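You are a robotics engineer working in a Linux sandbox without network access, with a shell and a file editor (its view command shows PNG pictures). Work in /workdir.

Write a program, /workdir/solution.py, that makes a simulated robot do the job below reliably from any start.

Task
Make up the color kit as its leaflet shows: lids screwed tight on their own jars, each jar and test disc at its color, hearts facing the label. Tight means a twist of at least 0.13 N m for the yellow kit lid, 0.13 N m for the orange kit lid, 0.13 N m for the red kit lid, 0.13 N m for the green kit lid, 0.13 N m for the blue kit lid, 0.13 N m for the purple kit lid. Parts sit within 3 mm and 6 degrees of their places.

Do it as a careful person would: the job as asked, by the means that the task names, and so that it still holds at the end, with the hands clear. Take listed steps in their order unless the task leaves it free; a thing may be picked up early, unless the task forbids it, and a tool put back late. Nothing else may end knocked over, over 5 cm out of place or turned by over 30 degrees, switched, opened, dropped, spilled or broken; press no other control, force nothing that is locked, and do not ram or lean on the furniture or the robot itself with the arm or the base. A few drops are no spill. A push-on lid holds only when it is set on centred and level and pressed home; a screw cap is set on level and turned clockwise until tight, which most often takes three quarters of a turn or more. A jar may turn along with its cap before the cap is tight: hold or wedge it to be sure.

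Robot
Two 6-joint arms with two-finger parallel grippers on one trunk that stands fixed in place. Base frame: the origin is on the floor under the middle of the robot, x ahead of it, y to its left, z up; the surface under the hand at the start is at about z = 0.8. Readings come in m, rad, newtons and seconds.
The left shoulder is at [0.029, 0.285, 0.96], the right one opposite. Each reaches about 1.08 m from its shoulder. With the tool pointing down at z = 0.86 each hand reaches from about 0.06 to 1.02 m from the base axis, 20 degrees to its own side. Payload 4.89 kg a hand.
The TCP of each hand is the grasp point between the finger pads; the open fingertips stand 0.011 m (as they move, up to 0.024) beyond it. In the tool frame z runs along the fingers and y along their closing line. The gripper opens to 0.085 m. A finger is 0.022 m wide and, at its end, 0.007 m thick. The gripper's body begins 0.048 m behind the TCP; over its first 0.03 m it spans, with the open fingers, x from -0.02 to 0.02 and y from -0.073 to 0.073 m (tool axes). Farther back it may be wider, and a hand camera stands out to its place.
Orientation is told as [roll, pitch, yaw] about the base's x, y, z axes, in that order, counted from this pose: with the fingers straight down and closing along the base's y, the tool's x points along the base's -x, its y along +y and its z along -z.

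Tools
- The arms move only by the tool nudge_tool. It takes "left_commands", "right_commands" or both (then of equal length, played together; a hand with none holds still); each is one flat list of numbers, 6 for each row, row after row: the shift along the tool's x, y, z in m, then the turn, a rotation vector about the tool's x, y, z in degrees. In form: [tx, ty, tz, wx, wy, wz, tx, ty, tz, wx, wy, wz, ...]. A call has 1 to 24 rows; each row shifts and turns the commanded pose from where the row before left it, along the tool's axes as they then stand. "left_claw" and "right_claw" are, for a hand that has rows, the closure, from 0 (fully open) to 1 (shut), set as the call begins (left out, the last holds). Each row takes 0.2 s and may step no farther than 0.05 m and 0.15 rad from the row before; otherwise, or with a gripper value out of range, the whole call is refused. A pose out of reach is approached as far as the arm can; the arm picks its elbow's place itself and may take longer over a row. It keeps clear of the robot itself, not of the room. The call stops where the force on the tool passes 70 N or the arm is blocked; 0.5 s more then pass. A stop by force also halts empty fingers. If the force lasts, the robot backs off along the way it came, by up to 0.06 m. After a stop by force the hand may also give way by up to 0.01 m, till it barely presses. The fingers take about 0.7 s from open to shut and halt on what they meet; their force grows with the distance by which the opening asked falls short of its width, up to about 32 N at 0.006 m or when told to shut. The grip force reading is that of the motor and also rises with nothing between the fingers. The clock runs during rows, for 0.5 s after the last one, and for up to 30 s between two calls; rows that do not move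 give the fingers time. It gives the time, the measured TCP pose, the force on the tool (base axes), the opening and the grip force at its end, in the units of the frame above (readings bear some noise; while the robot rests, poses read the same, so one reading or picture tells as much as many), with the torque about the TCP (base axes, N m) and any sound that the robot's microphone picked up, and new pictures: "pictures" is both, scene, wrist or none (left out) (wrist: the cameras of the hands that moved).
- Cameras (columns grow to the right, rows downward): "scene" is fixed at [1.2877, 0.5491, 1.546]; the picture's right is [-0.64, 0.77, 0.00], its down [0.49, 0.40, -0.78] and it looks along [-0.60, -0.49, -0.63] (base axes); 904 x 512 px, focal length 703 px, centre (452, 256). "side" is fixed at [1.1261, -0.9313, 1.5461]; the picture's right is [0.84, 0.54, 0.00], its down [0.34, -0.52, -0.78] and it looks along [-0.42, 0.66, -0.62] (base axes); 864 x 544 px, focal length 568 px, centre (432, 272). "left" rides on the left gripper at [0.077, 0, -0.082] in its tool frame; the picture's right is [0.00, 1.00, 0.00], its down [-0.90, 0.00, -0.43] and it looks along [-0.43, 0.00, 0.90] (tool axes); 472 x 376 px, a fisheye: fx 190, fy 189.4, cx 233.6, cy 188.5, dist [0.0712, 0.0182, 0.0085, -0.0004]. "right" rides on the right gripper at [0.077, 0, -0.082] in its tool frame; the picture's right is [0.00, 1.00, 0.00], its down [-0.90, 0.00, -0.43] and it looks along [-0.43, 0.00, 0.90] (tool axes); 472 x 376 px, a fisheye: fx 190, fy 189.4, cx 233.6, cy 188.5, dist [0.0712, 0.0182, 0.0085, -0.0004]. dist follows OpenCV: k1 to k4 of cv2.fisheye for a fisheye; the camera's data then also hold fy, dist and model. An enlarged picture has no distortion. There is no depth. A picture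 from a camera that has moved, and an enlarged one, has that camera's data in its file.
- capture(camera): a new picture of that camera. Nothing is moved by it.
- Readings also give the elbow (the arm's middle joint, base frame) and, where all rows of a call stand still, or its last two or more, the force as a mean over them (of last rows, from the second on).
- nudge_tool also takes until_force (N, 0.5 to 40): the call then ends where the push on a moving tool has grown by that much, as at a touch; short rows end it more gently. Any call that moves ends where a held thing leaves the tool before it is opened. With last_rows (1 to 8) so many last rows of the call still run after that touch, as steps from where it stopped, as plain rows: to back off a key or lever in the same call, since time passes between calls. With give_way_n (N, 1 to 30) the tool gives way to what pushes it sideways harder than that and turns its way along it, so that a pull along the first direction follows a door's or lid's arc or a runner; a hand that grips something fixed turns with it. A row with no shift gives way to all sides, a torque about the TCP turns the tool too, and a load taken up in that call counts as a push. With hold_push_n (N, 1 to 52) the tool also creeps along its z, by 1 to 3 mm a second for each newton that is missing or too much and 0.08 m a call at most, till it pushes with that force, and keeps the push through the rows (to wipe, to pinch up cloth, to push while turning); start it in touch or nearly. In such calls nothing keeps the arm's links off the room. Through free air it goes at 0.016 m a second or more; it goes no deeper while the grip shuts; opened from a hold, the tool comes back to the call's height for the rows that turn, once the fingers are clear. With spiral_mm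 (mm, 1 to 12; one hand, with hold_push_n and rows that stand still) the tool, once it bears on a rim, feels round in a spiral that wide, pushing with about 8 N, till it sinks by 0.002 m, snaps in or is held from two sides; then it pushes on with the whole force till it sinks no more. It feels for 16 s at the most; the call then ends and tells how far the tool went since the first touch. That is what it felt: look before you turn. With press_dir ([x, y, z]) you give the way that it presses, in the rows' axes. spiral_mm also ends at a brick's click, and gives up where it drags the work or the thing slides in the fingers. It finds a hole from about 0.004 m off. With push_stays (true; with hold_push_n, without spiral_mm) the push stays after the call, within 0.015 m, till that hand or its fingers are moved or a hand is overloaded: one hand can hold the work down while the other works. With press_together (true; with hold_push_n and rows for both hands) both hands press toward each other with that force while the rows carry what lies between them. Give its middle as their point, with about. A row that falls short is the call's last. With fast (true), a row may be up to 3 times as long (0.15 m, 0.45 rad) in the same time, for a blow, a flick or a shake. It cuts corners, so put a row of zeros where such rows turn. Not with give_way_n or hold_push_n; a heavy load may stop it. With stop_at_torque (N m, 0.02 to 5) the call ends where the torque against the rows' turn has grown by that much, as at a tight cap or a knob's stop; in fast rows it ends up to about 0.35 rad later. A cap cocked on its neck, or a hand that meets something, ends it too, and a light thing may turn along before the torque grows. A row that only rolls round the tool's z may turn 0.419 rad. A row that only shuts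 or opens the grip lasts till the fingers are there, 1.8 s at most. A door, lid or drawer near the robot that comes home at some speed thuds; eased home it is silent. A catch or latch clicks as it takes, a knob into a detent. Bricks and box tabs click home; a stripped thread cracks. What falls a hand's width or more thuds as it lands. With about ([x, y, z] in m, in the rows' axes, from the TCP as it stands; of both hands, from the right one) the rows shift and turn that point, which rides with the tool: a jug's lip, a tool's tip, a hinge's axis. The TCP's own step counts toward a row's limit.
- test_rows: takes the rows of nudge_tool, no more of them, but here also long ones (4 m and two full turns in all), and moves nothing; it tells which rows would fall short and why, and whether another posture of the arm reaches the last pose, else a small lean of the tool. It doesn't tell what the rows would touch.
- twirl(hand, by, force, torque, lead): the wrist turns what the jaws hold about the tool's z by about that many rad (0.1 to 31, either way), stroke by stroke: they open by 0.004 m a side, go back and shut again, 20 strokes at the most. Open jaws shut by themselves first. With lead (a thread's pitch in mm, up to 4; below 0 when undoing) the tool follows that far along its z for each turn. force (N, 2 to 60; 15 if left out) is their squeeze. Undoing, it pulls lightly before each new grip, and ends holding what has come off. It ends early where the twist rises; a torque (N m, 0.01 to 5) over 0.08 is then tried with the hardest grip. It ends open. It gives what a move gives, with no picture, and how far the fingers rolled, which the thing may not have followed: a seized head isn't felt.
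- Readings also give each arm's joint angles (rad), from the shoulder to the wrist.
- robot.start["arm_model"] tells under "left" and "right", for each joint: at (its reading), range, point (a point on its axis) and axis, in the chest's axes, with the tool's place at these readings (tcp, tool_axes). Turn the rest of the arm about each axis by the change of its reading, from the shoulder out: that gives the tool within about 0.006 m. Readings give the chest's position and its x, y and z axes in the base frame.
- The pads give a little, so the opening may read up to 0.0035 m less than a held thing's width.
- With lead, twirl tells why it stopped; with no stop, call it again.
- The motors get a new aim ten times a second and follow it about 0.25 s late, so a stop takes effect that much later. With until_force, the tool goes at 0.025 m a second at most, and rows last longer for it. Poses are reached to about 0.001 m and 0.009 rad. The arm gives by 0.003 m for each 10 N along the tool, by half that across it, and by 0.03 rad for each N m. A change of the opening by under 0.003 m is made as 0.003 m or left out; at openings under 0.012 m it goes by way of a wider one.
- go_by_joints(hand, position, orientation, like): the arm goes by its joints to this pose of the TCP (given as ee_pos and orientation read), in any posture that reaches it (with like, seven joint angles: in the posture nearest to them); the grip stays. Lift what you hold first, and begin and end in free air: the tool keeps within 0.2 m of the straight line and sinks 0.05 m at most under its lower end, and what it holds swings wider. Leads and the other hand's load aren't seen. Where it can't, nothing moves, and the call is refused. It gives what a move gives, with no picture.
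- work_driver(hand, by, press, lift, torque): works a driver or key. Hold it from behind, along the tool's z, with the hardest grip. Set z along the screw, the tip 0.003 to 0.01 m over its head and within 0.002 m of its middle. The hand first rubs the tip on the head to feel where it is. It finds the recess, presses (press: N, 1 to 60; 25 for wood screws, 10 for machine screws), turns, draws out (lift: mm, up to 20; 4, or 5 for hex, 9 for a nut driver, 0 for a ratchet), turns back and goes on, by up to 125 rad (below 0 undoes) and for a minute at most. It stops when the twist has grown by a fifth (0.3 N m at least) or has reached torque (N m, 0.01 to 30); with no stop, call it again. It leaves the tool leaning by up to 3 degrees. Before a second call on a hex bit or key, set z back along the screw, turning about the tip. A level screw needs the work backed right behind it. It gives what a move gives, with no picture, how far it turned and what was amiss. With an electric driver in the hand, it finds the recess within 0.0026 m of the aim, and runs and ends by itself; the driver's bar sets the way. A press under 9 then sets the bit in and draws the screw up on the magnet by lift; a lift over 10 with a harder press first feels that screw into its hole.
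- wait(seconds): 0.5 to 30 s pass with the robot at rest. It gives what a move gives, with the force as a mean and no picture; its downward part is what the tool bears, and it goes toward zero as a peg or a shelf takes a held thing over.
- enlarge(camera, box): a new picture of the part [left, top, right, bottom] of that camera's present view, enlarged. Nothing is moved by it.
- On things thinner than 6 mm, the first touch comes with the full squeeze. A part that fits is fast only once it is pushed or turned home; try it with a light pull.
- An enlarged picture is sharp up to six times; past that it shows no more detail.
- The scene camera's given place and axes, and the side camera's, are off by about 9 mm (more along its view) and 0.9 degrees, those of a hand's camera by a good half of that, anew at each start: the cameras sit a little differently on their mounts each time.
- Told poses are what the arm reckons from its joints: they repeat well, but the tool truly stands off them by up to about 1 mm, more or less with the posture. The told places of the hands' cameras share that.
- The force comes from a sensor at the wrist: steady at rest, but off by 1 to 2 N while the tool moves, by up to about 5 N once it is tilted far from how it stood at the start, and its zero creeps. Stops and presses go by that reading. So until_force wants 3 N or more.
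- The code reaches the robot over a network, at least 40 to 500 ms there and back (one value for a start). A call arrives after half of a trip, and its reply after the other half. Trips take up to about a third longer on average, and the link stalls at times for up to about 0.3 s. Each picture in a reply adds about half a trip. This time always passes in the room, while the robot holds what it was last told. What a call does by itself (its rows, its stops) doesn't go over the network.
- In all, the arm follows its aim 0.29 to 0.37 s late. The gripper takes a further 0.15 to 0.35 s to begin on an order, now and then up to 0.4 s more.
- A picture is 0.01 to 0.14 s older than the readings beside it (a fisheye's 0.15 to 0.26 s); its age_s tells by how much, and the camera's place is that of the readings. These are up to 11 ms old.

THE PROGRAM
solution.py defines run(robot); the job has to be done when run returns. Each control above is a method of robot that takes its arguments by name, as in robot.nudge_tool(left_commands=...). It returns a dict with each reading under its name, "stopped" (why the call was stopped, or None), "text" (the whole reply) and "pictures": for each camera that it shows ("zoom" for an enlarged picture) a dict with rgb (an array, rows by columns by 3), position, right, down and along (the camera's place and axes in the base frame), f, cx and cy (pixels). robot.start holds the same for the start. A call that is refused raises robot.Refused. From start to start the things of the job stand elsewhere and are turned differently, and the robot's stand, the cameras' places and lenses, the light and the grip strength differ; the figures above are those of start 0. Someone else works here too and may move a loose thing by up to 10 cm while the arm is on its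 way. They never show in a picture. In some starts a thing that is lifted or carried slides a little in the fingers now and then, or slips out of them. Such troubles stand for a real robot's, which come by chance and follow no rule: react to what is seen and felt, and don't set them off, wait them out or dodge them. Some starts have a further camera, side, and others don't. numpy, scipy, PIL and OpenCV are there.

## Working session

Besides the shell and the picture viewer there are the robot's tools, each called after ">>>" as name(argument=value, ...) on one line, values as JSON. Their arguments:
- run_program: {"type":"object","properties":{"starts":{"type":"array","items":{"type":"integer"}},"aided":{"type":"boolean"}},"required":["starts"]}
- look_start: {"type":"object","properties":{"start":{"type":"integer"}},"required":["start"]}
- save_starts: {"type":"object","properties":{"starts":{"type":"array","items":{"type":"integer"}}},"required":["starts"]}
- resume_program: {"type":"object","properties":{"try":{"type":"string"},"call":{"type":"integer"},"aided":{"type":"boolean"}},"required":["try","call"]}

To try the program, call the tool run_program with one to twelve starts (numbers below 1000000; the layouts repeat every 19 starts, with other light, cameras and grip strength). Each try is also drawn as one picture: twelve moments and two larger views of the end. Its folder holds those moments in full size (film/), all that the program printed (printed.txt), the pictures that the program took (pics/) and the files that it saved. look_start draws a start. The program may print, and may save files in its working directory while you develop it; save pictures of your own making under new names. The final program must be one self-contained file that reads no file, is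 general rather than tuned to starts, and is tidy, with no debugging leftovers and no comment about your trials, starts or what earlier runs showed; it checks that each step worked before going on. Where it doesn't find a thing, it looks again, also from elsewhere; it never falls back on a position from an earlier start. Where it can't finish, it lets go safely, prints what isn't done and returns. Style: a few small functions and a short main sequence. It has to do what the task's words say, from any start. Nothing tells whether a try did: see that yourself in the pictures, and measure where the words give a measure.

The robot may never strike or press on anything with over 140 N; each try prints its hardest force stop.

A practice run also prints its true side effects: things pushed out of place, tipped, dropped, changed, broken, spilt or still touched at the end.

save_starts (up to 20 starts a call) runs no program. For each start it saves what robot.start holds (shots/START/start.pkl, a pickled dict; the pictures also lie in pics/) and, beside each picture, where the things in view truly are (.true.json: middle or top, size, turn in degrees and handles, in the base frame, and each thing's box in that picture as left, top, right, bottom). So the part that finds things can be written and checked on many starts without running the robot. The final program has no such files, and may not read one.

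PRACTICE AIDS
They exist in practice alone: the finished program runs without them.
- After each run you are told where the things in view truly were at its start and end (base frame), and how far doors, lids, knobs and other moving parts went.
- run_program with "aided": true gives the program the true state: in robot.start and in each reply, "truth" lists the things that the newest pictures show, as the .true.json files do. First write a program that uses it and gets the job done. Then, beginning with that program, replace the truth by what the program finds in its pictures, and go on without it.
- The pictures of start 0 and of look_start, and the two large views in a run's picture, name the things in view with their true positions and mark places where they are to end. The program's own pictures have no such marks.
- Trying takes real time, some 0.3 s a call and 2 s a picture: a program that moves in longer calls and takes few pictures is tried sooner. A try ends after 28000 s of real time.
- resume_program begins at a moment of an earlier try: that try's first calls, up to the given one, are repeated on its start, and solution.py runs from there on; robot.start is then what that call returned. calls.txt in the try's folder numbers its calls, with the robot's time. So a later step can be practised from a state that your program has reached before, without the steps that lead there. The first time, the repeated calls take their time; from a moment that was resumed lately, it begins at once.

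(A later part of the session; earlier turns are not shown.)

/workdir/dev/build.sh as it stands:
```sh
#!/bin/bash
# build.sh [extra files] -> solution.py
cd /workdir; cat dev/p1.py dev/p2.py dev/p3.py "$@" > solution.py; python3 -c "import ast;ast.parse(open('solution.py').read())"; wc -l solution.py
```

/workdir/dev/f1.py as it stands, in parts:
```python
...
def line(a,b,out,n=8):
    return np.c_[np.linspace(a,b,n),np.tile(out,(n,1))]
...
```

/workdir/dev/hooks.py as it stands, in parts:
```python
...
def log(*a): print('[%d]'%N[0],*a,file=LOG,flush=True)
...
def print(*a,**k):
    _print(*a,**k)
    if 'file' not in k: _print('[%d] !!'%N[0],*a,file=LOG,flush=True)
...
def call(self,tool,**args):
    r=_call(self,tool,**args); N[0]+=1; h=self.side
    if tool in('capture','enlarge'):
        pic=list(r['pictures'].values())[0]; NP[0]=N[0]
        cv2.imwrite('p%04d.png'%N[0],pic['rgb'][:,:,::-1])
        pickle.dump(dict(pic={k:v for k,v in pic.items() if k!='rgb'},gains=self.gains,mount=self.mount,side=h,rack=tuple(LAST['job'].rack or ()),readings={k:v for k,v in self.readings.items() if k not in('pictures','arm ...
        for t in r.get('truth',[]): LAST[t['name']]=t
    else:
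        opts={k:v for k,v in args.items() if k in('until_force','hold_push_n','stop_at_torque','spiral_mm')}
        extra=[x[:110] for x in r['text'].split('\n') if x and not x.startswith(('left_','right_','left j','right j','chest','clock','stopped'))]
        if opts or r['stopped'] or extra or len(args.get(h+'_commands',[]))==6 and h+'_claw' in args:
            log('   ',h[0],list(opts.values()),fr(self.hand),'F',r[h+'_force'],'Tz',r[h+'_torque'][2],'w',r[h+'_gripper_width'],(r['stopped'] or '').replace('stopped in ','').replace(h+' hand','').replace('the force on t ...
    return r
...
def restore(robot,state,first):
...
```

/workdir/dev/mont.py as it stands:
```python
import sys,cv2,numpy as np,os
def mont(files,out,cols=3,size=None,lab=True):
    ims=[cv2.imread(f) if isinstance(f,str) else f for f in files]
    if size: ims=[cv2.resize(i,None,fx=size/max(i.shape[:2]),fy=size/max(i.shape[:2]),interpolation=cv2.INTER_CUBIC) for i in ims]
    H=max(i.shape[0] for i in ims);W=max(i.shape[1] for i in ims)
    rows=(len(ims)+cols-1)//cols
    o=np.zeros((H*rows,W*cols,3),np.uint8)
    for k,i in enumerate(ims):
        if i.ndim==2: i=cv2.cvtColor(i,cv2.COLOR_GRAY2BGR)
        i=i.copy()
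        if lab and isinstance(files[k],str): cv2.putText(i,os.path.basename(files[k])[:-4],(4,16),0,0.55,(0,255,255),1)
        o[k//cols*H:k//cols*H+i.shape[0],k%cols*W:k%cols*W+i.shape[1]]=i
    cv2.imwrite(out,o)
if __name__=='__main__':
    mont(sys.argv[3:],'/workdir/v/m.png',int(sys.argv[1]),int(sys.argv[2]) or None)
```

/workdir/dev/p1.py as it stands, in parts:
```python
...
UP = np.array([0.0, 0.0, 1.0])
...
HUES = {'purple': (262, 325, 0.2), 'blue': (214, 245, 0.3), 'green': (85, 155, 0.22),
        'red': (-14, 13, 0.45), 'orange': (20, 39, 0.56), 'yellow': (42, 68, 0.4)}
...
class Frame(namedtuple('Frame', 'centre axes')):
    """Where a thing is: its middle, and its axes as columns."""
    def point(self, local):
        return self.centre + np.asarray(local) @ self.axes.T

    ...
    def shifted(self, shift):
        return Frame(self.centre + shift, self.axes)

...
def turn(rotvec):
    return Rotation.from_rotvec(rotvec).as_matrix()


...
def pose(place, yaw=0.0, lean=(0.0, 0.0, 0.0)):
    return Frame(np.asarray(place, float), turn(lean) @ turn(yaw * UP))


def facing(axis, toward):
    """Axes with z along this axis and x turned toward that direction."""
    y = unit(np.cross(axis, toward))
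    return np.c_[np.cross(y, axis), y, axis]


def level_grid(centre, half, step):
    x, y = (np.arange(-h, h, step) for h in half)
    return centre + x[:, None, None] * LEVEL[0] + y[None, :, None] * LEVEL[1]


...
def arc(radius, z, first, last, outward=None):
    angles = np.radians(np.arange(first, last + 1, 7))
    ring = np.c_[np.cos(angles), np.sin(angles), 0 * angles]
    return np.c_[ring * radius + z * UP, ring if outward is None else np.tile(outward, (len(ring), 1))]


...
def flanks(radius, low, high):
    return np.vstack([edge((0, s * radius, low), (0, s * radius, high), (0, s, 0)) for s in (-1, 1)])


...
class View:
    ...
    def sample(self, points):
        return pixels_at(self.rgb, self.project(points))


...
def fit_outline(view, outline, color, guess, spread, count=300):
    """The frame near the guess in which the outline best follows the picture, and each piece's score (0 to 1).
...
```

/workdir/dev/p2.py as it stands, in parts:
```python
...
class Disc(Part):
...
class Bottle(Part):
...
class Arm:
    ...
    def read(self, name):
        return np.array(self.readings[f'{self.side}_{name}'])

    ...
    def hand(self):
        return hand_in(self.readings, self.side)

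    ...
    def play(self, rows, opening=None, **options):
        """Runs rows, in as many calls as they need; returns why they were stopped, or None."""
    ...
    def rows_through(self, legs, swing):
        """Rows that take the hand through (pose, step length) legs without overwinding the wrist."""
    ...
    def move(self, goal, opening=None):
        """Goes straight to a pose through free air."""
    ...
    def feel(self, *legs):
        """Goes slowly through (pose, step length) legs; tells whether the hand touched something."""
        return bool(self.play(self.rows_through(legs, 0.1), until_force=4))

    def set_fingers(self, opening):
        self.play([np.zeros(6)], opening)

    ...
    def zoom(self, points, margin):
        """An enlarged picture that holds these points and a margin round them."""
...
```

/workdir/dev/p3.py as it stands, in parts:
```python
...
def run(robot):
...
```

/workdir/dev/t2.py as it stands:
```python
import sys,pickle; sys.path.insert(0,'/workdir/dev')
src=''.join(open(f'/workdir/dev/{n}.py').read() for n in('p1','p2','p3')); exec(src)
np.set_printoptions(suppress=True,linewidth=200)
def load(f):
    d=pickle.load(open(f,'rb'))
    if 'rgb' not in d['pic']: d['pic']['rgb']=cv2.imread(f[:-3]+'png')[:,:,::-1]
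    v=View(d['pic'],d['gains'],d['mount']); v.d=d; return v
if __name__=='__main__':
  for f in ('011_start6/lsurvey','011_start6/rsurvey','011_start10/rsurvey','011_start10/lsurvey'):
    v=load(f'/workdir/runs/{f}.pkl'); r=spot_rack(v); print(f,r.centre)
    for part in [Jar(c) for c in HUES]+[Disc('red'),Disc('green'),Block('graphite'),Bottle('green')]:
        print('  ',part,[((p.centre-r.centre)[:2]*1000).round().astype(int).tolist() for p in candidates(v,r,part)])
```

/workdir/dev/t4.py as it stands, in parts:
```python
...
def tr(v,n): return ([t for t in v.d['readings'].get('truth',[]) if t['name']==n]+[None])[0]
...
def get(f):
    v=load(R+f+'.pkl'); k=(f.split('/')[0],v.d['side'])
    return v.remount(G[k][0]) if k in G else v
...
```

View /workdir/v/m.png

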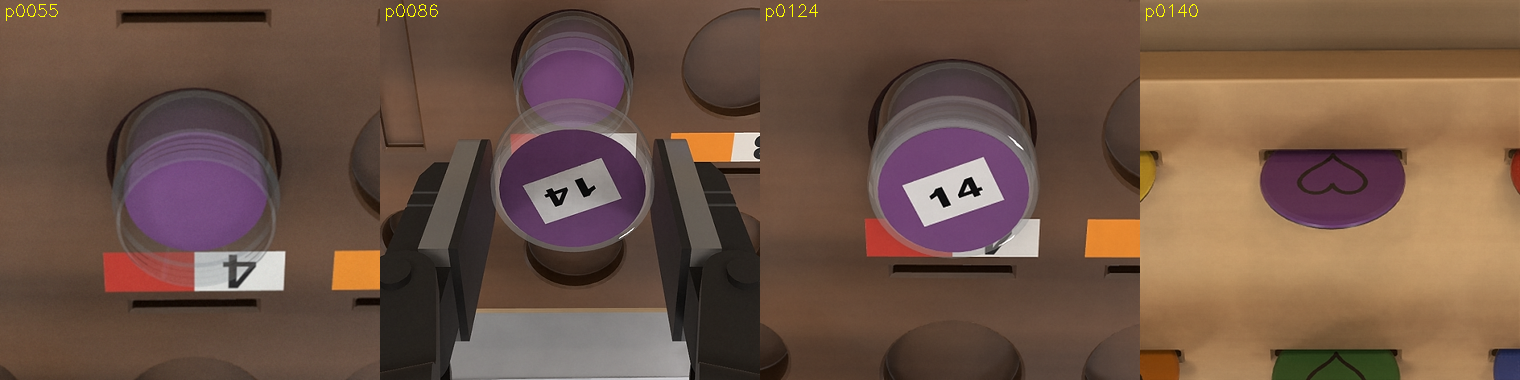

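```bash
cd /workdir/dev; cat > t7.py <<'E'
from t4 import *
for run in('013_start0','013_start6'):
    last={}
    for f in sorted(glob.glob(R+run+'/p0*.pkl')):
        d=pickle.load(open(f,'rb'))['readings']
        cur={t['name'][:3]:(t.get('tilt'),round(t['yaw']+90)) for t in d['truth'] if 'disc' in t['name']}
        if len(cur)>=5 and cur!=last and int(f[-8:-4])%3==0: print(run[4:],f[-8:-4],d['clock'],' '.join(f'{k}{v[0]},{v[1]}' for k,v in sorted(cur.items()))); last=cur
print([t for t in d['truth'] if 'disc' in t['name']][0])
E
python3 t7.py | cut -c1-330 | awk 'NR%2==1 || /name/'
cat > t8.py <<'E'
from t4 import *
from scipy.optimize import minimize
S=[]
for f,off in (('013_start0/p0214',(.5,.3)),('013_start0/p0211',(.5,.3)),('013_start0/p0231',(.3,.1)),('013_start6/p0203',(-.5,1)),('013_start6/p0200',(-.5,1)),('013_start6/p0212',(-.5,1)),('013_start0/p0223',(.3,.1))):
    v=get(f); c0=np.array(tr(v,'green kit bottle')['centre'])+np.r_[off,0.5]/1000; S.append((f,v,c0))
def O(x): return [(None,np.vstack([flanks(x[0],-0.022,0.004),arc(x[1],-0.0283,-49,49,-UP)])),(None,arc(x[2],x[3],-49,49,UP)),('white',arc(x[4],x[5],110,250))]
def test(x):
    for f,v,c0 in S:
        fr,s=fit_outline(v,O(x),'green',Frame(c0+[0.002,-0.002,0.001],facing(UP,v.eye.centre-c0)),Bottle.spread); print('  ',f,((fr.centre-c0)*1000).round(1),np.degrees(fr.tilt).round(1),np.round(s,2))
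for x in ([.0136,.0125,.0119,.0155,.0112,.0283],[.0139,.0125,.0121,.0145,.0114,.0275],[.0139,.013,.0121,.0155,.0114,.0283],[.0139,.0135,.0122,.016,.0114,.0283]): print(x); test(x)
E
python3 t8.py
```

```text
start0 0003 4.4 blu3,0 gre3,0 ora3,0 pur3,0 red3,0 yel3,0
start0 0135 262.8 blu5,0 gre5,0 ora5,0 pur5,0 red5,0 yel5,0
start0 0180 357.5 blu6,0 gre6,0 ora6,0 pur8,0 red6,0 yel6,0
start6 0102 147.2 blu4,0 gre4,0 ora4,0 pur4,0 red4,0 yel4,0
start6 0144 213.7 blu5,0 gre5,0 ora5,0 pur0,90 red5,0 yel5,0
start6 0177 262.9 blu5,0 gre5,0 ora5,0 pur7,0 red5,0 yel5,0
{'name': 'yellow test disc', 'centre': [0.539, -0.333, 0.826], 'size': [0.032, 0.002, 0.032], 'yaw': -90.0, 'tilt': 5, 'foot_top_z': [0.81, 0.842]}
[0.0136, 0.0125, 0.0119, 0.0155, 0.0112, 0.0283]
   013_start0/p0214 [0.3 2.2 1.2] 1.3 [0.16 0.81 0.85]
   013_start0/p0211 [-0.6  2.1  1.8] 1.5 [0.09 0.82 0.78]
   013_start0/p0231 [0.5 1.5 1. ] 4.9 [0.19 0.76 0.89]
   013_start6/p0203 [0.8 1.9 0.5] 1.7 [0.03 0.78 0.65]
   013_start6/p0200 [-1.   2.5  5.4] 3.5 [0.07 0.81 0.74]
   013_start6/p0212 [-1.1 -0.6 -0.9] 0.9 [0.2  0.08 0.6 ]
   013_start0/p0223 [-1.2 -0.  -1.9] 2.5 [0.27 0.15 0.76]
[0.0139, 0.0125, 0.0121, 0.0145, 0.0114, 0.0275]
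   013_start0/p0214 [0.4 1.  0. ] 2.6 [0.12 0.81 0.85]
   013_start0/p0211 [ 1.  -0.8  4.1] 9.2 [0.29 0.79 0.78]
   013_start0/p0231 [ 0.   1.9 -0.4] 1.3 [0.07 0.76 0.89]
   013_start6/p0203 [ 0.8  0.8 -0.4] 3.0 [-0.02  0.78  0.64]
   013_start6/p0200 [-0.5  0.4  5.8] 8.5 [0.2  0.8  0.76]
   013_start6/p0212 [-3.3 -0.2 -0.2] 5.5 [0.17 0.05 0.67]
   013_start0/p0223 [-2.1  0.2 -0.9] 2.8 [0.2  0.14 0.6 ]
[0.0139, 0.013, 0.0121, 0.0155, 0.0114, 0.0283]
   013_start0/p0214 [ 0.3  0.7 -0.7] 1.2 [0.13 0.81 0.85]
   013_start0/p0211 [ 0.6 -0.2  6.6] 12.1 [0.32 0.79 0.78]
   013_start0/p0231 [-0.   2.2 -0.9] 2.6 [0.06 0.76 0.89]
   013_start6/p0203 [ 0.9  0.3 -1.3] 1.7 [-0.    0.78  0.64]
   013_start6/p0200 [-0.5  0.7  6.3] 9.2 [0.21 0.8  0.76]
   013_start6/p0212 [-0.3 -0.4 -1. ] 0.9 [0.18 0.08 0.59]
   013_start0/p0223 [-0.4  0.  -2.1] 2.7 [0.25 0.14 0.75]
[0.0139, 0.0135, 0.0122, 0.016, 0.0114, 0.0283]
   013_start0/p0214 [ 0.4  0.8 -0.1] 0.5 [0.13 0.8  0.85]
   013_start0/p0211 [ 0.7 -0.4  3.2] 7.7 [0.24 0.8  0.78]
   013_start0/p0231 [ 0.4  3.  -0.4] 6.0 [0.21 0.76 0.88]
   013_start6/p0203 [ 0.9  0.2 -1.1] 1.1 [0.01 0.78 0.65]
   013_start6/p0200 [-0.6  0.8  7. ] 9.8 [0.21 0.8  0.76]
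   013_start6/p0212 [ 0.1 -0.4 -1.2] 2.3 [0.2  0.08 0.65]
   013_start0/p0223 [-0.   0.1 -2.3] 3.5 [0.26 0.15 0.79]
```

```bash
cd /workdir; python3 - <<'E'
import json
s6=json.load(open('runs/013_start6/state0128.json')) if 0 else None
import glob
S={k:json.load(open(sorted(glob.glob(f'runs/013_start{k}/state*.json'))[i])) for k,i in((0,1),(6,3))}
open('dev/x2.py','w').write('S=%r\n'%S+'''
def run(robot):
    if robot.start['right_gripper_width']<0.01: return discs(restore(robot,S[6],146))
    job=restore(robot,S[0],108); arm=job.arm=job.arms['right']
    for press,deg in ((38,3),(38,3),(45,3)):
        arm.play([np.zeros(6)]*6,hold_push_n=press)
        for k in range(3):
            arm.play([(0,0,0,0,0,deg)]*2+[np.zeros(6)]*2,hold_push_n=press)
        arm.zoom(arm.hand.centre,0.05); log(LAST['purple kit jar']['yaw'])
        arm.play([(0,0,-0.006,0,0,0)]*4,until_force=40); arm.play([(0,0,0,0,0,-8)]*3)
        arm.feel((arm.hand.shifted(-0.015*UP),0.002))
    arm.play([(0,0,0,0,0,2)]*10,hold_push_n=40,stop_at_torque=0.15); print(arm.readings['text'])
def discs(job):
    arm=job.arm=job.arms['right']; home=arm.hand; X=np.array([1.,0,0]); foot=home.centre-0.0425*UP
    def see(tag):
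        arm.zoom(foot+0.016*UP,0.025); t=LAST['purple test disc']; log(tag,t['centre'],t['yaw'],t['tilt'],LAST['color kit rack']['centre'])
    for th,s in ((0,0),(0,0),(0,1.2),(2,1.2),(-2,-1.2),(1,1.2),(0,-1.2),(-1,-1.2),(0,0.4),(0,-0.4)):
        arm.move(home); arm.set_fingers(0)
        Rr=turn((0,np.radians(th),0)); goal=Frame(foot+Rr@(home.centre-foot)+s/1000*X,Rr@home.axes)
        arm.play(arm.rows_through([(goal,0.0005)],0.02)+[np.zeros(6)]*2); log(fr(arm.hand),arm.read('force'))
        arm.set_fingers(0.012); see(str((th,s))); arm.call('wait',seconds=10); N[0]+=0; see('  later')
''')
E
sed -i "s/if opts or r\['stopped'\] or extra/if tool=='wait': pass\n        elif opts or r['stopped'] or extra/" dev/hooks.py; dev/build.sh dev/hooks.py dev/x2.py
```

```text
915 solution.py
```

>>> resume_program(try="013_start6", call=146, aided=true)

```text
start 6: the program ran to its end; ended at 384 s after 72 calls; force stops 0; side effects: none; picture: runs/014_start6/film.png
truly, at the start (base frame, m): color kit rack middle [0.527, -0.05, 0.813], turned -90.0 degrees; yellow kit jar middle [0.535, 0.23, 0.82], turned 127.0 degrees; yellow test disc middle [0.538, -0.333, 0.826], turned -90.0 degrees; orange kit jar middle [0.637, 0.13, 0.819], turned -96.0 degrees; orange test disc middle [0.598, -0.333, 0.826], turned -90.0 degrees; red kit jar middle [0.548, 0.325, 0.82], turned 156.0 degrees; red test disc middle [0.538, -0.223, 0.826], turned -90.0 degrees; green kit jar middle [0.613, 0.312, 0.82], turned 93.0 degrees; green test disc middle [0.598, -0.278, 0.826], turned -90.0 degrees; blue kit jar middle [0.527, 0.131, 0.82], turned -90.0 degrees; blue test disc middle [0.598, -0.223, 0.826], turned -90.0 degrees; purple kit jar middle [0.625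, 0.222, 0.82], turned -163.0 degrees; purple test disc middle [0.538, -0.278, 0.826], turned -90.0 degrees; green kit bottle middle [0.587, -0.398, 0.834], turned -90.0 degrees; graphite block middle [0.487, -0.402, 0.812], turned -87.0 degrees; yellow kit lid middle [0.409, -0.221, 0.808], turned 80.0 degrees
truly, at the end (base frame, m): color kit rack middle [0.528, -0.049, 0.813], turned -90.0 degrees; yellow kit jar middle [0.535, 0.23, 0.82], turned 127.0 degrees; yellow test disc middle [0.539, -0.333, 0.826], turned -90.0 degrees; orange kit jar middle [0.638, 0.13, 0.819], turned -96.0 degrees; orange test disc middle [0.599, -0.333, 0.826], turned -90.0 degrees; red kit jar middle [0.548, 0.325, 0.82], turned 156.0 degrees; red test disc middle [0.539, -0.223, 0.826], turned -90.0 degrees; green kit jar middle [0.613, 0.312, 0.82], turned 93.0 degrees; green test disc middle [0.599, -0.278, 0.826], turned -90.0 degrees; blue kit jar middle [0.527, 0.131, 0.82], turned -90.0 degrees; blue test disc middle [0.599, -0.223, 0.826], turned -90.0 degrees; purple kit jar middle [0.504, -0.077, 0.828], turned -169.0 degrees; purple test disc middle [0.467, -0.076, 0.827], turned -89.0 degrees; green kit bottle middle [0.588, -0.398, 0.834], turned -90.0 degrees; graphite block middle [0.488, -0.402, 0.812], turned -87.0 degrees; yellow kit lid middle [0.409, -0.221, 0.808], turned 81.0 degrees
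```

>>> resume_program(try="013_start0", call=108, aided=true)

```text
start 0: the program ran to its end; ended at 261 s after 27 calls; force stops 0; side effects: kit lid is still touched; picture: runs/015_start0/film.png
truly, at the start (base frame, m): color kit rack middle [0.627, 0.05, 0.813], turned -90.0 degrees; yellow kit jar middle [0.647, 0.31, 0.82], turned 30.0 degrees; yellow test disc middle [0.638, -0.233, 0.826], turned -90.0 degrees; orange kit jar middle [0.726, 0.208, 0.82], turned 29.0 degrees; orange test disc middle [0.698, -0.233, 0.826], turned -90.0 degrees; red kit jar middle [0.627, 0.375, 0.82], turned -90.0 degrees; red test disc middle [0.638, -0.123, 0.826], turned -90.0 degrees; green kit jar middle [0.745, 0.378, 0.817], turned -7.0 degrees; green test disc middle [0.698, -0.178, 0.826], turned -90.0 degrees; blue kit jar middle [0.627, 0.231, 0.82], turned -90.0 degrees; blue test disc middle [0.698, -0.123, 0.826], turned -90.0 degrees; purple kit jar middle [0.738, 0.291, 0.819], turned -59.0 degrees; purple test disc middle [0.638, -0.178, 0.826], turned -90.0 degrees; green kit bottle middle [0.725, -0.311, 0.834], turned -45.0 degrees; graphite block middle [0.587, -0.302, 0.812], turned -87.0 degrees; yellow kit lid middle [0.511, -0.111, 0.809], turned 4.0 degrees
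truly, at the end (base frame, m): color kit rack middle [0.631, 0.052, 0.813], turned -90.0 degrees; yellow kit jar middle [0.648, 0.311, 0.82], turned 30.0 degrees; yellow test disc middle [0.639, -0.232, 0.826], turned -90.0 degrees; orange kit jar middle [0.727, 0.209, 0.82], turned 29.0 degrees; orange test disc middle [0.699, -0.232, 0.826], turned -90.0 degrees; red kit jar middle [0.628, 0.376, 0.82], turned -90.0 degrees; red test disc middle [0.639, -0.122, 0.826], turned -90.0 degrees; green kit jar middle [0.746, 0.378, 0.817], turned -7.0 degrees; green test disc middle [0.699, -0.177, 0.826], turned -90.0 degrees; blue kit jar middle [0.628, 0.232, 0.82], turned -90.0 degrees; blue test disc middle [0.699, -0.122, 0.826], turned -90.0 degrees; purple kit jar middle [0.606, 0.025, 0.828], turned -105.0 degrees; purple test disc middle [0.639, -0.177, 0.826], turned -90.0 degrees; green kit bottle middle [0.726, -0.31, 0.834], turned -45.0 degrees; graphite block middle [0.588, -0.301, 0.812], turned -87.0 degrees; yellow kit lid middle [0.512, -0.11, 0.809], turned 5.0 degrees
clock: 260.4
left_ee_pos: [0.4204, 0.4811, 1.1499]
left_orientation: [0.0, -0.002, -0.002]
left_force: [-0.5, 0.3, 0.0]
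left_torque: [-0.02, -0.06, 0.0]
left_gripper_width: 0.0853
left_grip_force: 0.0
left_joint angles: [-0.545, -0.363, 0.0, 1.847, 1.485, 1.569, -0.546]
left_elbow: [-0.0651, 0.3362, 1.3569]
right_ee_pos: [0.605, 0.024, 0.8664]
right_orientation: [-0.001, -0.011, -0.083]
right_force: [0.4, -0.9, 3.7]
right_torque: [-0.09, 0.03, -0.04]
right_gripper_width: 0.0235
right_grip_force: 0.2
right_joint angles: [0.494, 0.627, 0.0, 1.47, 2.105, 1.578, 0.578]
right_elbow: [0.2761, -0.2949, 1.3041]
right joints allow a turn about the tool's z of: [2.443, -3.491]
chest position: [0.0, 0.0002, 0.9601]
chest axes: [[1.0, 0.0, 0.0001], [0.0, 1.0, 0.0], [-0.0001, 0.0, 1.0]]
stopped in row 4 (right hand): the torque grew by the amount asked; the commanded pose is now the measured one
```

```bash
cd /workdir; grep -v " r \[\]" runs/014_start6/log.txt | cut -c1-150; cut -c1-150 runs/015_start0/log.txt
```

```text
[151] [465.4, -76.1, 853.8] y-89.9 t0.2 [0.7 0.1 0.5]
[153] (0, 0) [0.468, -0.076, 0.827] -90.0 7 [0.529, -0.049, 0.813]
[155]   later [0.468, -0.076, 0.827] -90.0 7 [0.529, -0.049, 0.813]
[158] [465.3, -76.1, 853.9] y-89.9 t0.2 [0.7 0.2 0.5]
[160] (0, 0) [0.466, -0.076, 0.827] -90.0 5 [0.528, -0.049, 0.813]
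[162]   later [0.466, -0.076, 0.827] -90.0 5 [0.528, -0.049, 0.813]
[165] [466.2, -76.6, 853.9] y-89.9 t0.2 [0.5 0.4 0.5]
[167] (0, 1.2) [0.466, -0.076, 0.827] -90.0 8 [0.528, -0.049, 0.813]
[169]   later [0.466, -0.076, 0.827] -90.0 8 [0.528, -0.049, 0.813]
[172] [467.6, -75.6, 853.5] y-89.8 t1.9 [ 0.  -2.5  0.8]
[174] (2, 1.2) [0.466, -0.075, 0.827] -90.0 8 [0.529, -0.048, 0.813]
[176]   later [0.466, -0.075, 0.827] -90.0 9 [0.529, -0.048, 0.813]
[179] [463.4, -76.3, 853.8] y-90.1 t1.8 [ 2.7 -0.2  0.5]
[181] (-2, -1.2) [0.463, -0.075, 0.827] -90.0 9 [0.526, -0.048, 0.813]
[183]   later [0.463, -0.075, 0.827] -90.0 9 [0.526, -0.048, 0.813]
[186] [467.0, -76.3, 853.8] y-89.9 t0.6 [-1.2  1.2  0.3]
[188] (1, 1.2) [0.467, -0.075, 0.827] -90.0 11 [0.529, -0.048, 0.813]
[190]   later [0.468, -0.075, 0.827] -90.0 11 [0.53, -0.048, 0.813]
[193] [464.0, -76.6, 854.0] y-90.0 t0.4 [3.8 0.2 1.4]
[195] (0, -1.2) [0.465, -0.075, 0.827] -90.0 11 [0.527, -0.049, 0.813]
[197]   later [0.465, -0.075, 0.827] -90.0 11 [0.527, -0.049, 0.813]
[200] [464.0, -76.7, 854.6] y-90.0 t0.9 [1.1 0.  0.2]
[202] (-1, -1.2) [0.465, -0.076, 0.827] -90.0 12 [0.527, -0.049, 0.813]
[204]   later [0.465, -0.076, 0.827] -90.0 12 [0.527, -0.049, 0.813]
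[207] [465.4, -75.8, 853.7] y-90.0 t0.3 [ 0.7 -0.3  0.7]
[209] (0, 0.4) [0.467, -0.076, 0.827] -91.0 13 [0.53, -0.049, 0.813]
[211]   later [0.467, -0.076, 0.827] -91.0 13 [0.53, -0.049, 0.813]
[214] [464.8, -76.3, 853.7] y-90.0 t0.3 [1.6 0.8 0.3]
[216] (0, -0.4) [0.467, -0.076, 0.827] -89.0 13 [0.528, -0.049, 0.813]
[218]   later [0.467, -0.076, 0.827] -89.0 13 [0.528, -0.049, 0.813]
[111]     r [38] [605.1, 24.4, 865.3] y-19.3 t0.8 F [-5.5, -0.6, 37.5] Tz 0.01 w 0.0227  
[112]     r [38] [605.5, 24.4, 865.4] y-25.1 t0.9 F [-4.8, -0.8, 38.2] Tz 0.03 w 0.0227  
[113]     r [38] [605.9, 24.6, 865.4] y-31.1 t1.0 F [-4.1, -2.6, 39.3] Tz 0.05 w 0.0227  
[114]     r [38] [606.2, 24.6, 865.4] y-37.0 t0.7 F [-4.6, -2.9, 39.5] Tz 0.05 w 0.0227  
[115] -70.0
[116]     r [40] [604.4, 23.8, 871.1] y-37.2 t0.7 F [0.4, -0.2, -0.1] Tz -0.02 w 0.024 row 4 (): the held thing left the tool;  
[118]     r [4] [604.5, 23.9, 866.8] y-13.3 t0.6 F [0.2, 0.5, 1.3] Tz 0.01 w 0.024 row 5 (): F by as much as was asked; the 
[119]     r [38] [605.1, 24.6, 865.6] y-13.2 t0.9 F [-6.7, -3.2, 38.3] Tz -0.01 w 0.0232  
[120]     r [38] [605.4, 24.8, 865.5] y-19.2 t1.0 F [-5.3, -3.5, 41.0] Tz 0.01 w 0.0235  
[121]     r [38] [605.5, 24.9, 865.6] y-25.0 t1.2 F [-5.1, -3.7, 37.9] Tz 0.04 w 0.0232  
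[122]     r [38] [605.5, 25.0, 865.7] y-31.0 t0.9 F [-5.0, -3.1, 37.3] Tz 0.05 w 0.0232  
[123] -87.0
[124]     r [40] [604.1, 23.7, 871.0] y-31.2 t0.7 F [0.3, 0.3, 0.5] Tz -0.01 w 0.0245 row 4 (): the held thing left the tool;  
[126]     r [4] [604.1, 23.9, 866.7] y-7.3 t0.8 F [-0.2, 0.2, 1.3] Tz 0.01 w 0.0245 row 5 (): F by as much as was asked; the 
[127]     r [45] [605.3, 24.5, 865.8] y-7.1 t1.1 F [-6.2, -4.2, 44.5] Tz -0.01 w 0.0187  
[128]     r [45] [605.7, 24.9, 865.5] y-13.2 t1.1 F [-4.2, -1.7, 42.7] Tz 0.01 w 0.0208  
[129]     r [45] [606.1, 24.2, 865.4] y-19.1 t1.2 F [-4.0, -1.8, 43.6] Tz 0.02 w 0.0195  
[130]     r [45] [606.1, 24.5, 863.5] y-24.9 t1.2 F [-4.5, -2.6, 40.7] Tz 0.01 w 0.0315  
[131] -102.0
[132]     r [40] [604.0, 23.8, 867.8] y-24.9 t0.8 F [-0.1, 0.4, -0.3] Tz -0.01 w 0.0235 row 4 (): the held thing left the tool;  
[134]     r [4] [604.1, 23.6, 866.6] y-0.9 t0.7 F [0.3, 0.2, 0.8] Tz 0.01 w 0.0235 row 3 (): F by as much as was asked; the 
[135]     r [40, 0.15] [605.0, 24.0, 866.4] y-4.8 t0.6 F [0.4, -0.9, 3.7] Tz -0.04 w 0.0235 row 4 (): the torque grew by the amount  
[135] !! clock: 260.4
left_ee_pos: [0.4204, 0.4811, 1.1499]
left_orientation: [0.0, -0.002, -0.002]
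left_force: [-0.5, 0.3, 0.0]
left_torque: [-0.02, -0.06, 0.0]
left_gripper_width: 0.0853
left_grip_force: 0.0
left_joint angles: [-0.545, -0.363, 0.0, 1.847, 1.485, 1.569, -0.546]
left_elbow: [-0.0651, 0.3362, 1.3569]
right_ee_pos: [0.605, 0.024, 0.8664]
right_orientation: [-0.001, -0.011, -0.083]
right_force: [0.4, -0.9, 3.7]
right_torque: [-0.09, 0.03, -0.04]
right_gripper_width: 0.0235
right_grip_force: 0.2
right_joint angles: [0.494, 0.627, 0.0, 1.47, 2.105, 1.578, 0.578]
right_elbow: [0.2761, -0.2949, 1.3041]
right joints allow a turn about the tool's z of: [2.443, -3.491]
chest position: [0.0, 0.0002, 0.9601]
chest axes: [[1.0, 0.0, 0.0001], [0.0, 1.0, 0.0], [-0.0001, 0.0, 1.0]]
stopped in row 4 (right hand): the torque grew by the amount asked; the commanded pose is now the measured one
```

```bash
cd /workdir/dev; cat > t9.py <<'E'
from t4 import *
ims=[]
for f,c in (('011_start6/disc_purple','purple'),('011_start6/disc_yellow','yellow'),('011_start10/disc_blue','blue'),('012_start0/p0077','purple'),('013_start0/p0140','purple'),('013_start6/p0153','purple')):
    v=get(f); t=tr(v,c+' test disc'); p=Disc(c); fr,s=fit_outline(v,p.outline,c,pose(t['centre'],np.radians(t['yaw']-90)),p.spread)
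    g=level_grid(np.zeros(3),(0.018,0.018),0.0001); pts=fr.point(np.dstack([0*g[...,0]+0.001,g[...,1],-g[...,0]]))
    im=np.ascontiguousarray((np.clip(v.sample(pts)*1.3,0,1)[...,::-1]*255).astype(np.uint8)); cv2.line(im,(180,0),(180,360),(255,255,255),1); cv2.putText(im,'%s t%s'%(v.d['readings']['clock'],t['tilt']),(5,350),0,0.7,(255,255,255),2); ims.append(im)
ims+=[cv2.imread(R+f'014_start6/p0{n}.png') for n in (153,160,174,181,211,218)]
mont(ims,'/workdir/v/m.png',6,260)
E
python3 t9.py
```

```text
(no output)
```

View /workdir/v/m.png

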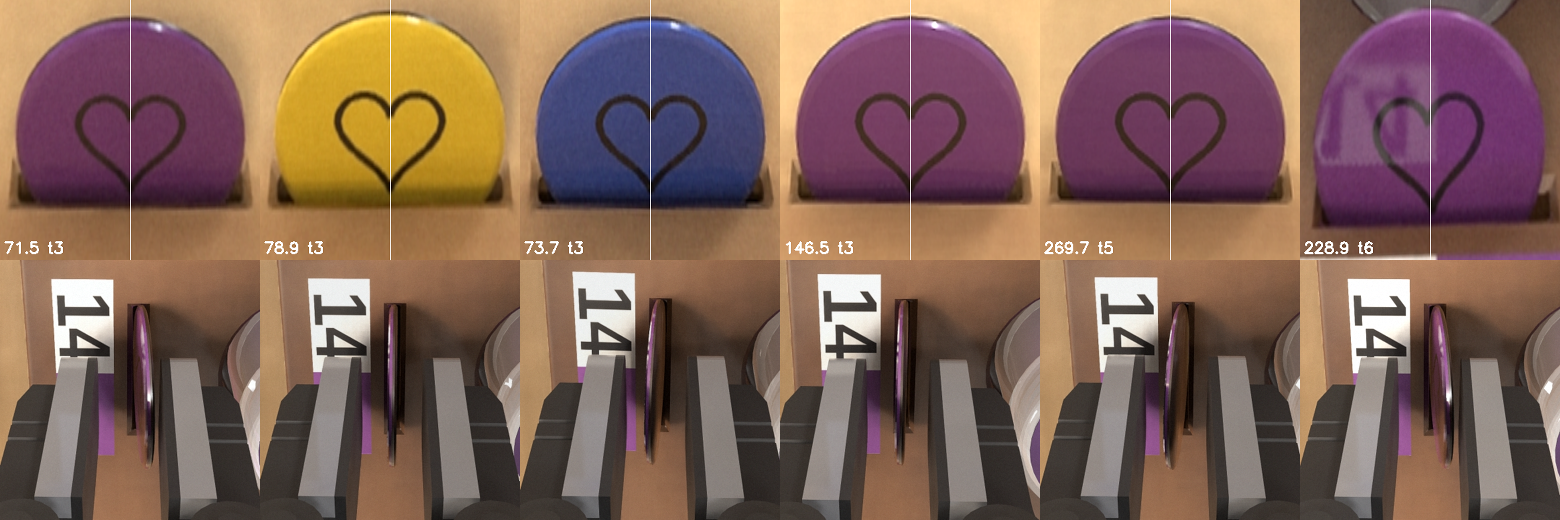

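```bash
cd /workdir/dev; cat > t10.py <<'E'
from t4 import *
acc=[]
for s in (6,10):
  for c in HUES:
    v=get(f'011_start{s}/disc_{c}'); t=tr(v,c+' test disc'); p=Disc(c); fr,sc=fit_outline(v,p.outline,c,pose(t['centre'],np.radians(t['yaw']-90)),p.spread)
    g=level_grid(np.zeros(3),(0.018,0.018),0.00005); im=v.sample(fr.point(np.dstack([0*g[...,0]+0.001,g[...,1],-g[...,0]]))).sum(-1); acc.append(im/np.median(im[200:400,200:520]))
a=np.mean(acc,0); a=(a+np.roll(a[:,::-1],1,1))/2
im=cv2.cvtColor((np.clip(a*0.8,0,1)*255).astype(np.uint8),cv2.COLOR_GRAY2BGR)
for k in range(-16,17,2):
    for m in range(-16,17,2): cv2.circle(im,(360+20*k,360-20*m),2 if k and m else 3,(0,0,255),-1)
def heart():
    t=np.radians(np.r_[35:150:6,-35:-150:-6])
    f=lambda t:0.00047*np.c_[0*t,16*np.sin(t)**3,13*np.cos(t)-5*np.cos(2*t)-2*np.cos(3*t)-np.cos(4*t)]
    return f(t)
for p in heart(): cv2.circle(im,(int(360+p[1]*2e4),int(360-p[2]*2e4)),3,(0,255,0),-1)
cv2.imwrite('/workdir/v/m.png',im[100:620,60:660])
for z in (4,3,2,1,0,-1,-2,-3,-4,-5,-6):
    row=a[360-20*z,360:560]; k=row.argmin(); d=np.where(row<(row.min()+np.median(row))/2)[0]; print(z,k/20,d.min()/20,d.max()/20)
for y in (1,2,3,4,5,6):
    col=a[200:360,360+20*y][::-1]; d=np.where(col<(col.min()+np.median(col))/2)[0]; print('y',y,d.min()/20,d.max()/20)
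E
python3 t10.py
```

```text
4 1.7 1.15 5.9
3 0.65 0.0 7.0
2 0.25 0.0 7.5
1 7.0 6.7 7.65
0 7.0 6.55 7.5
-1 6.7 6.0 7.05
-2 5.85 5.2 6.5
-3 4.85 4.25 5.7
-4 3.7 3.0 4.6
-5 2.5 1.9 3.3
-6 1.5 0.9 2.05
y 1 2.6 3.95
y 2 3.5 4.6
y 3 3.85 4.9
y 4 3.9 4.95
y 5 3.6 4.65
y 6 2.8 4.05
```

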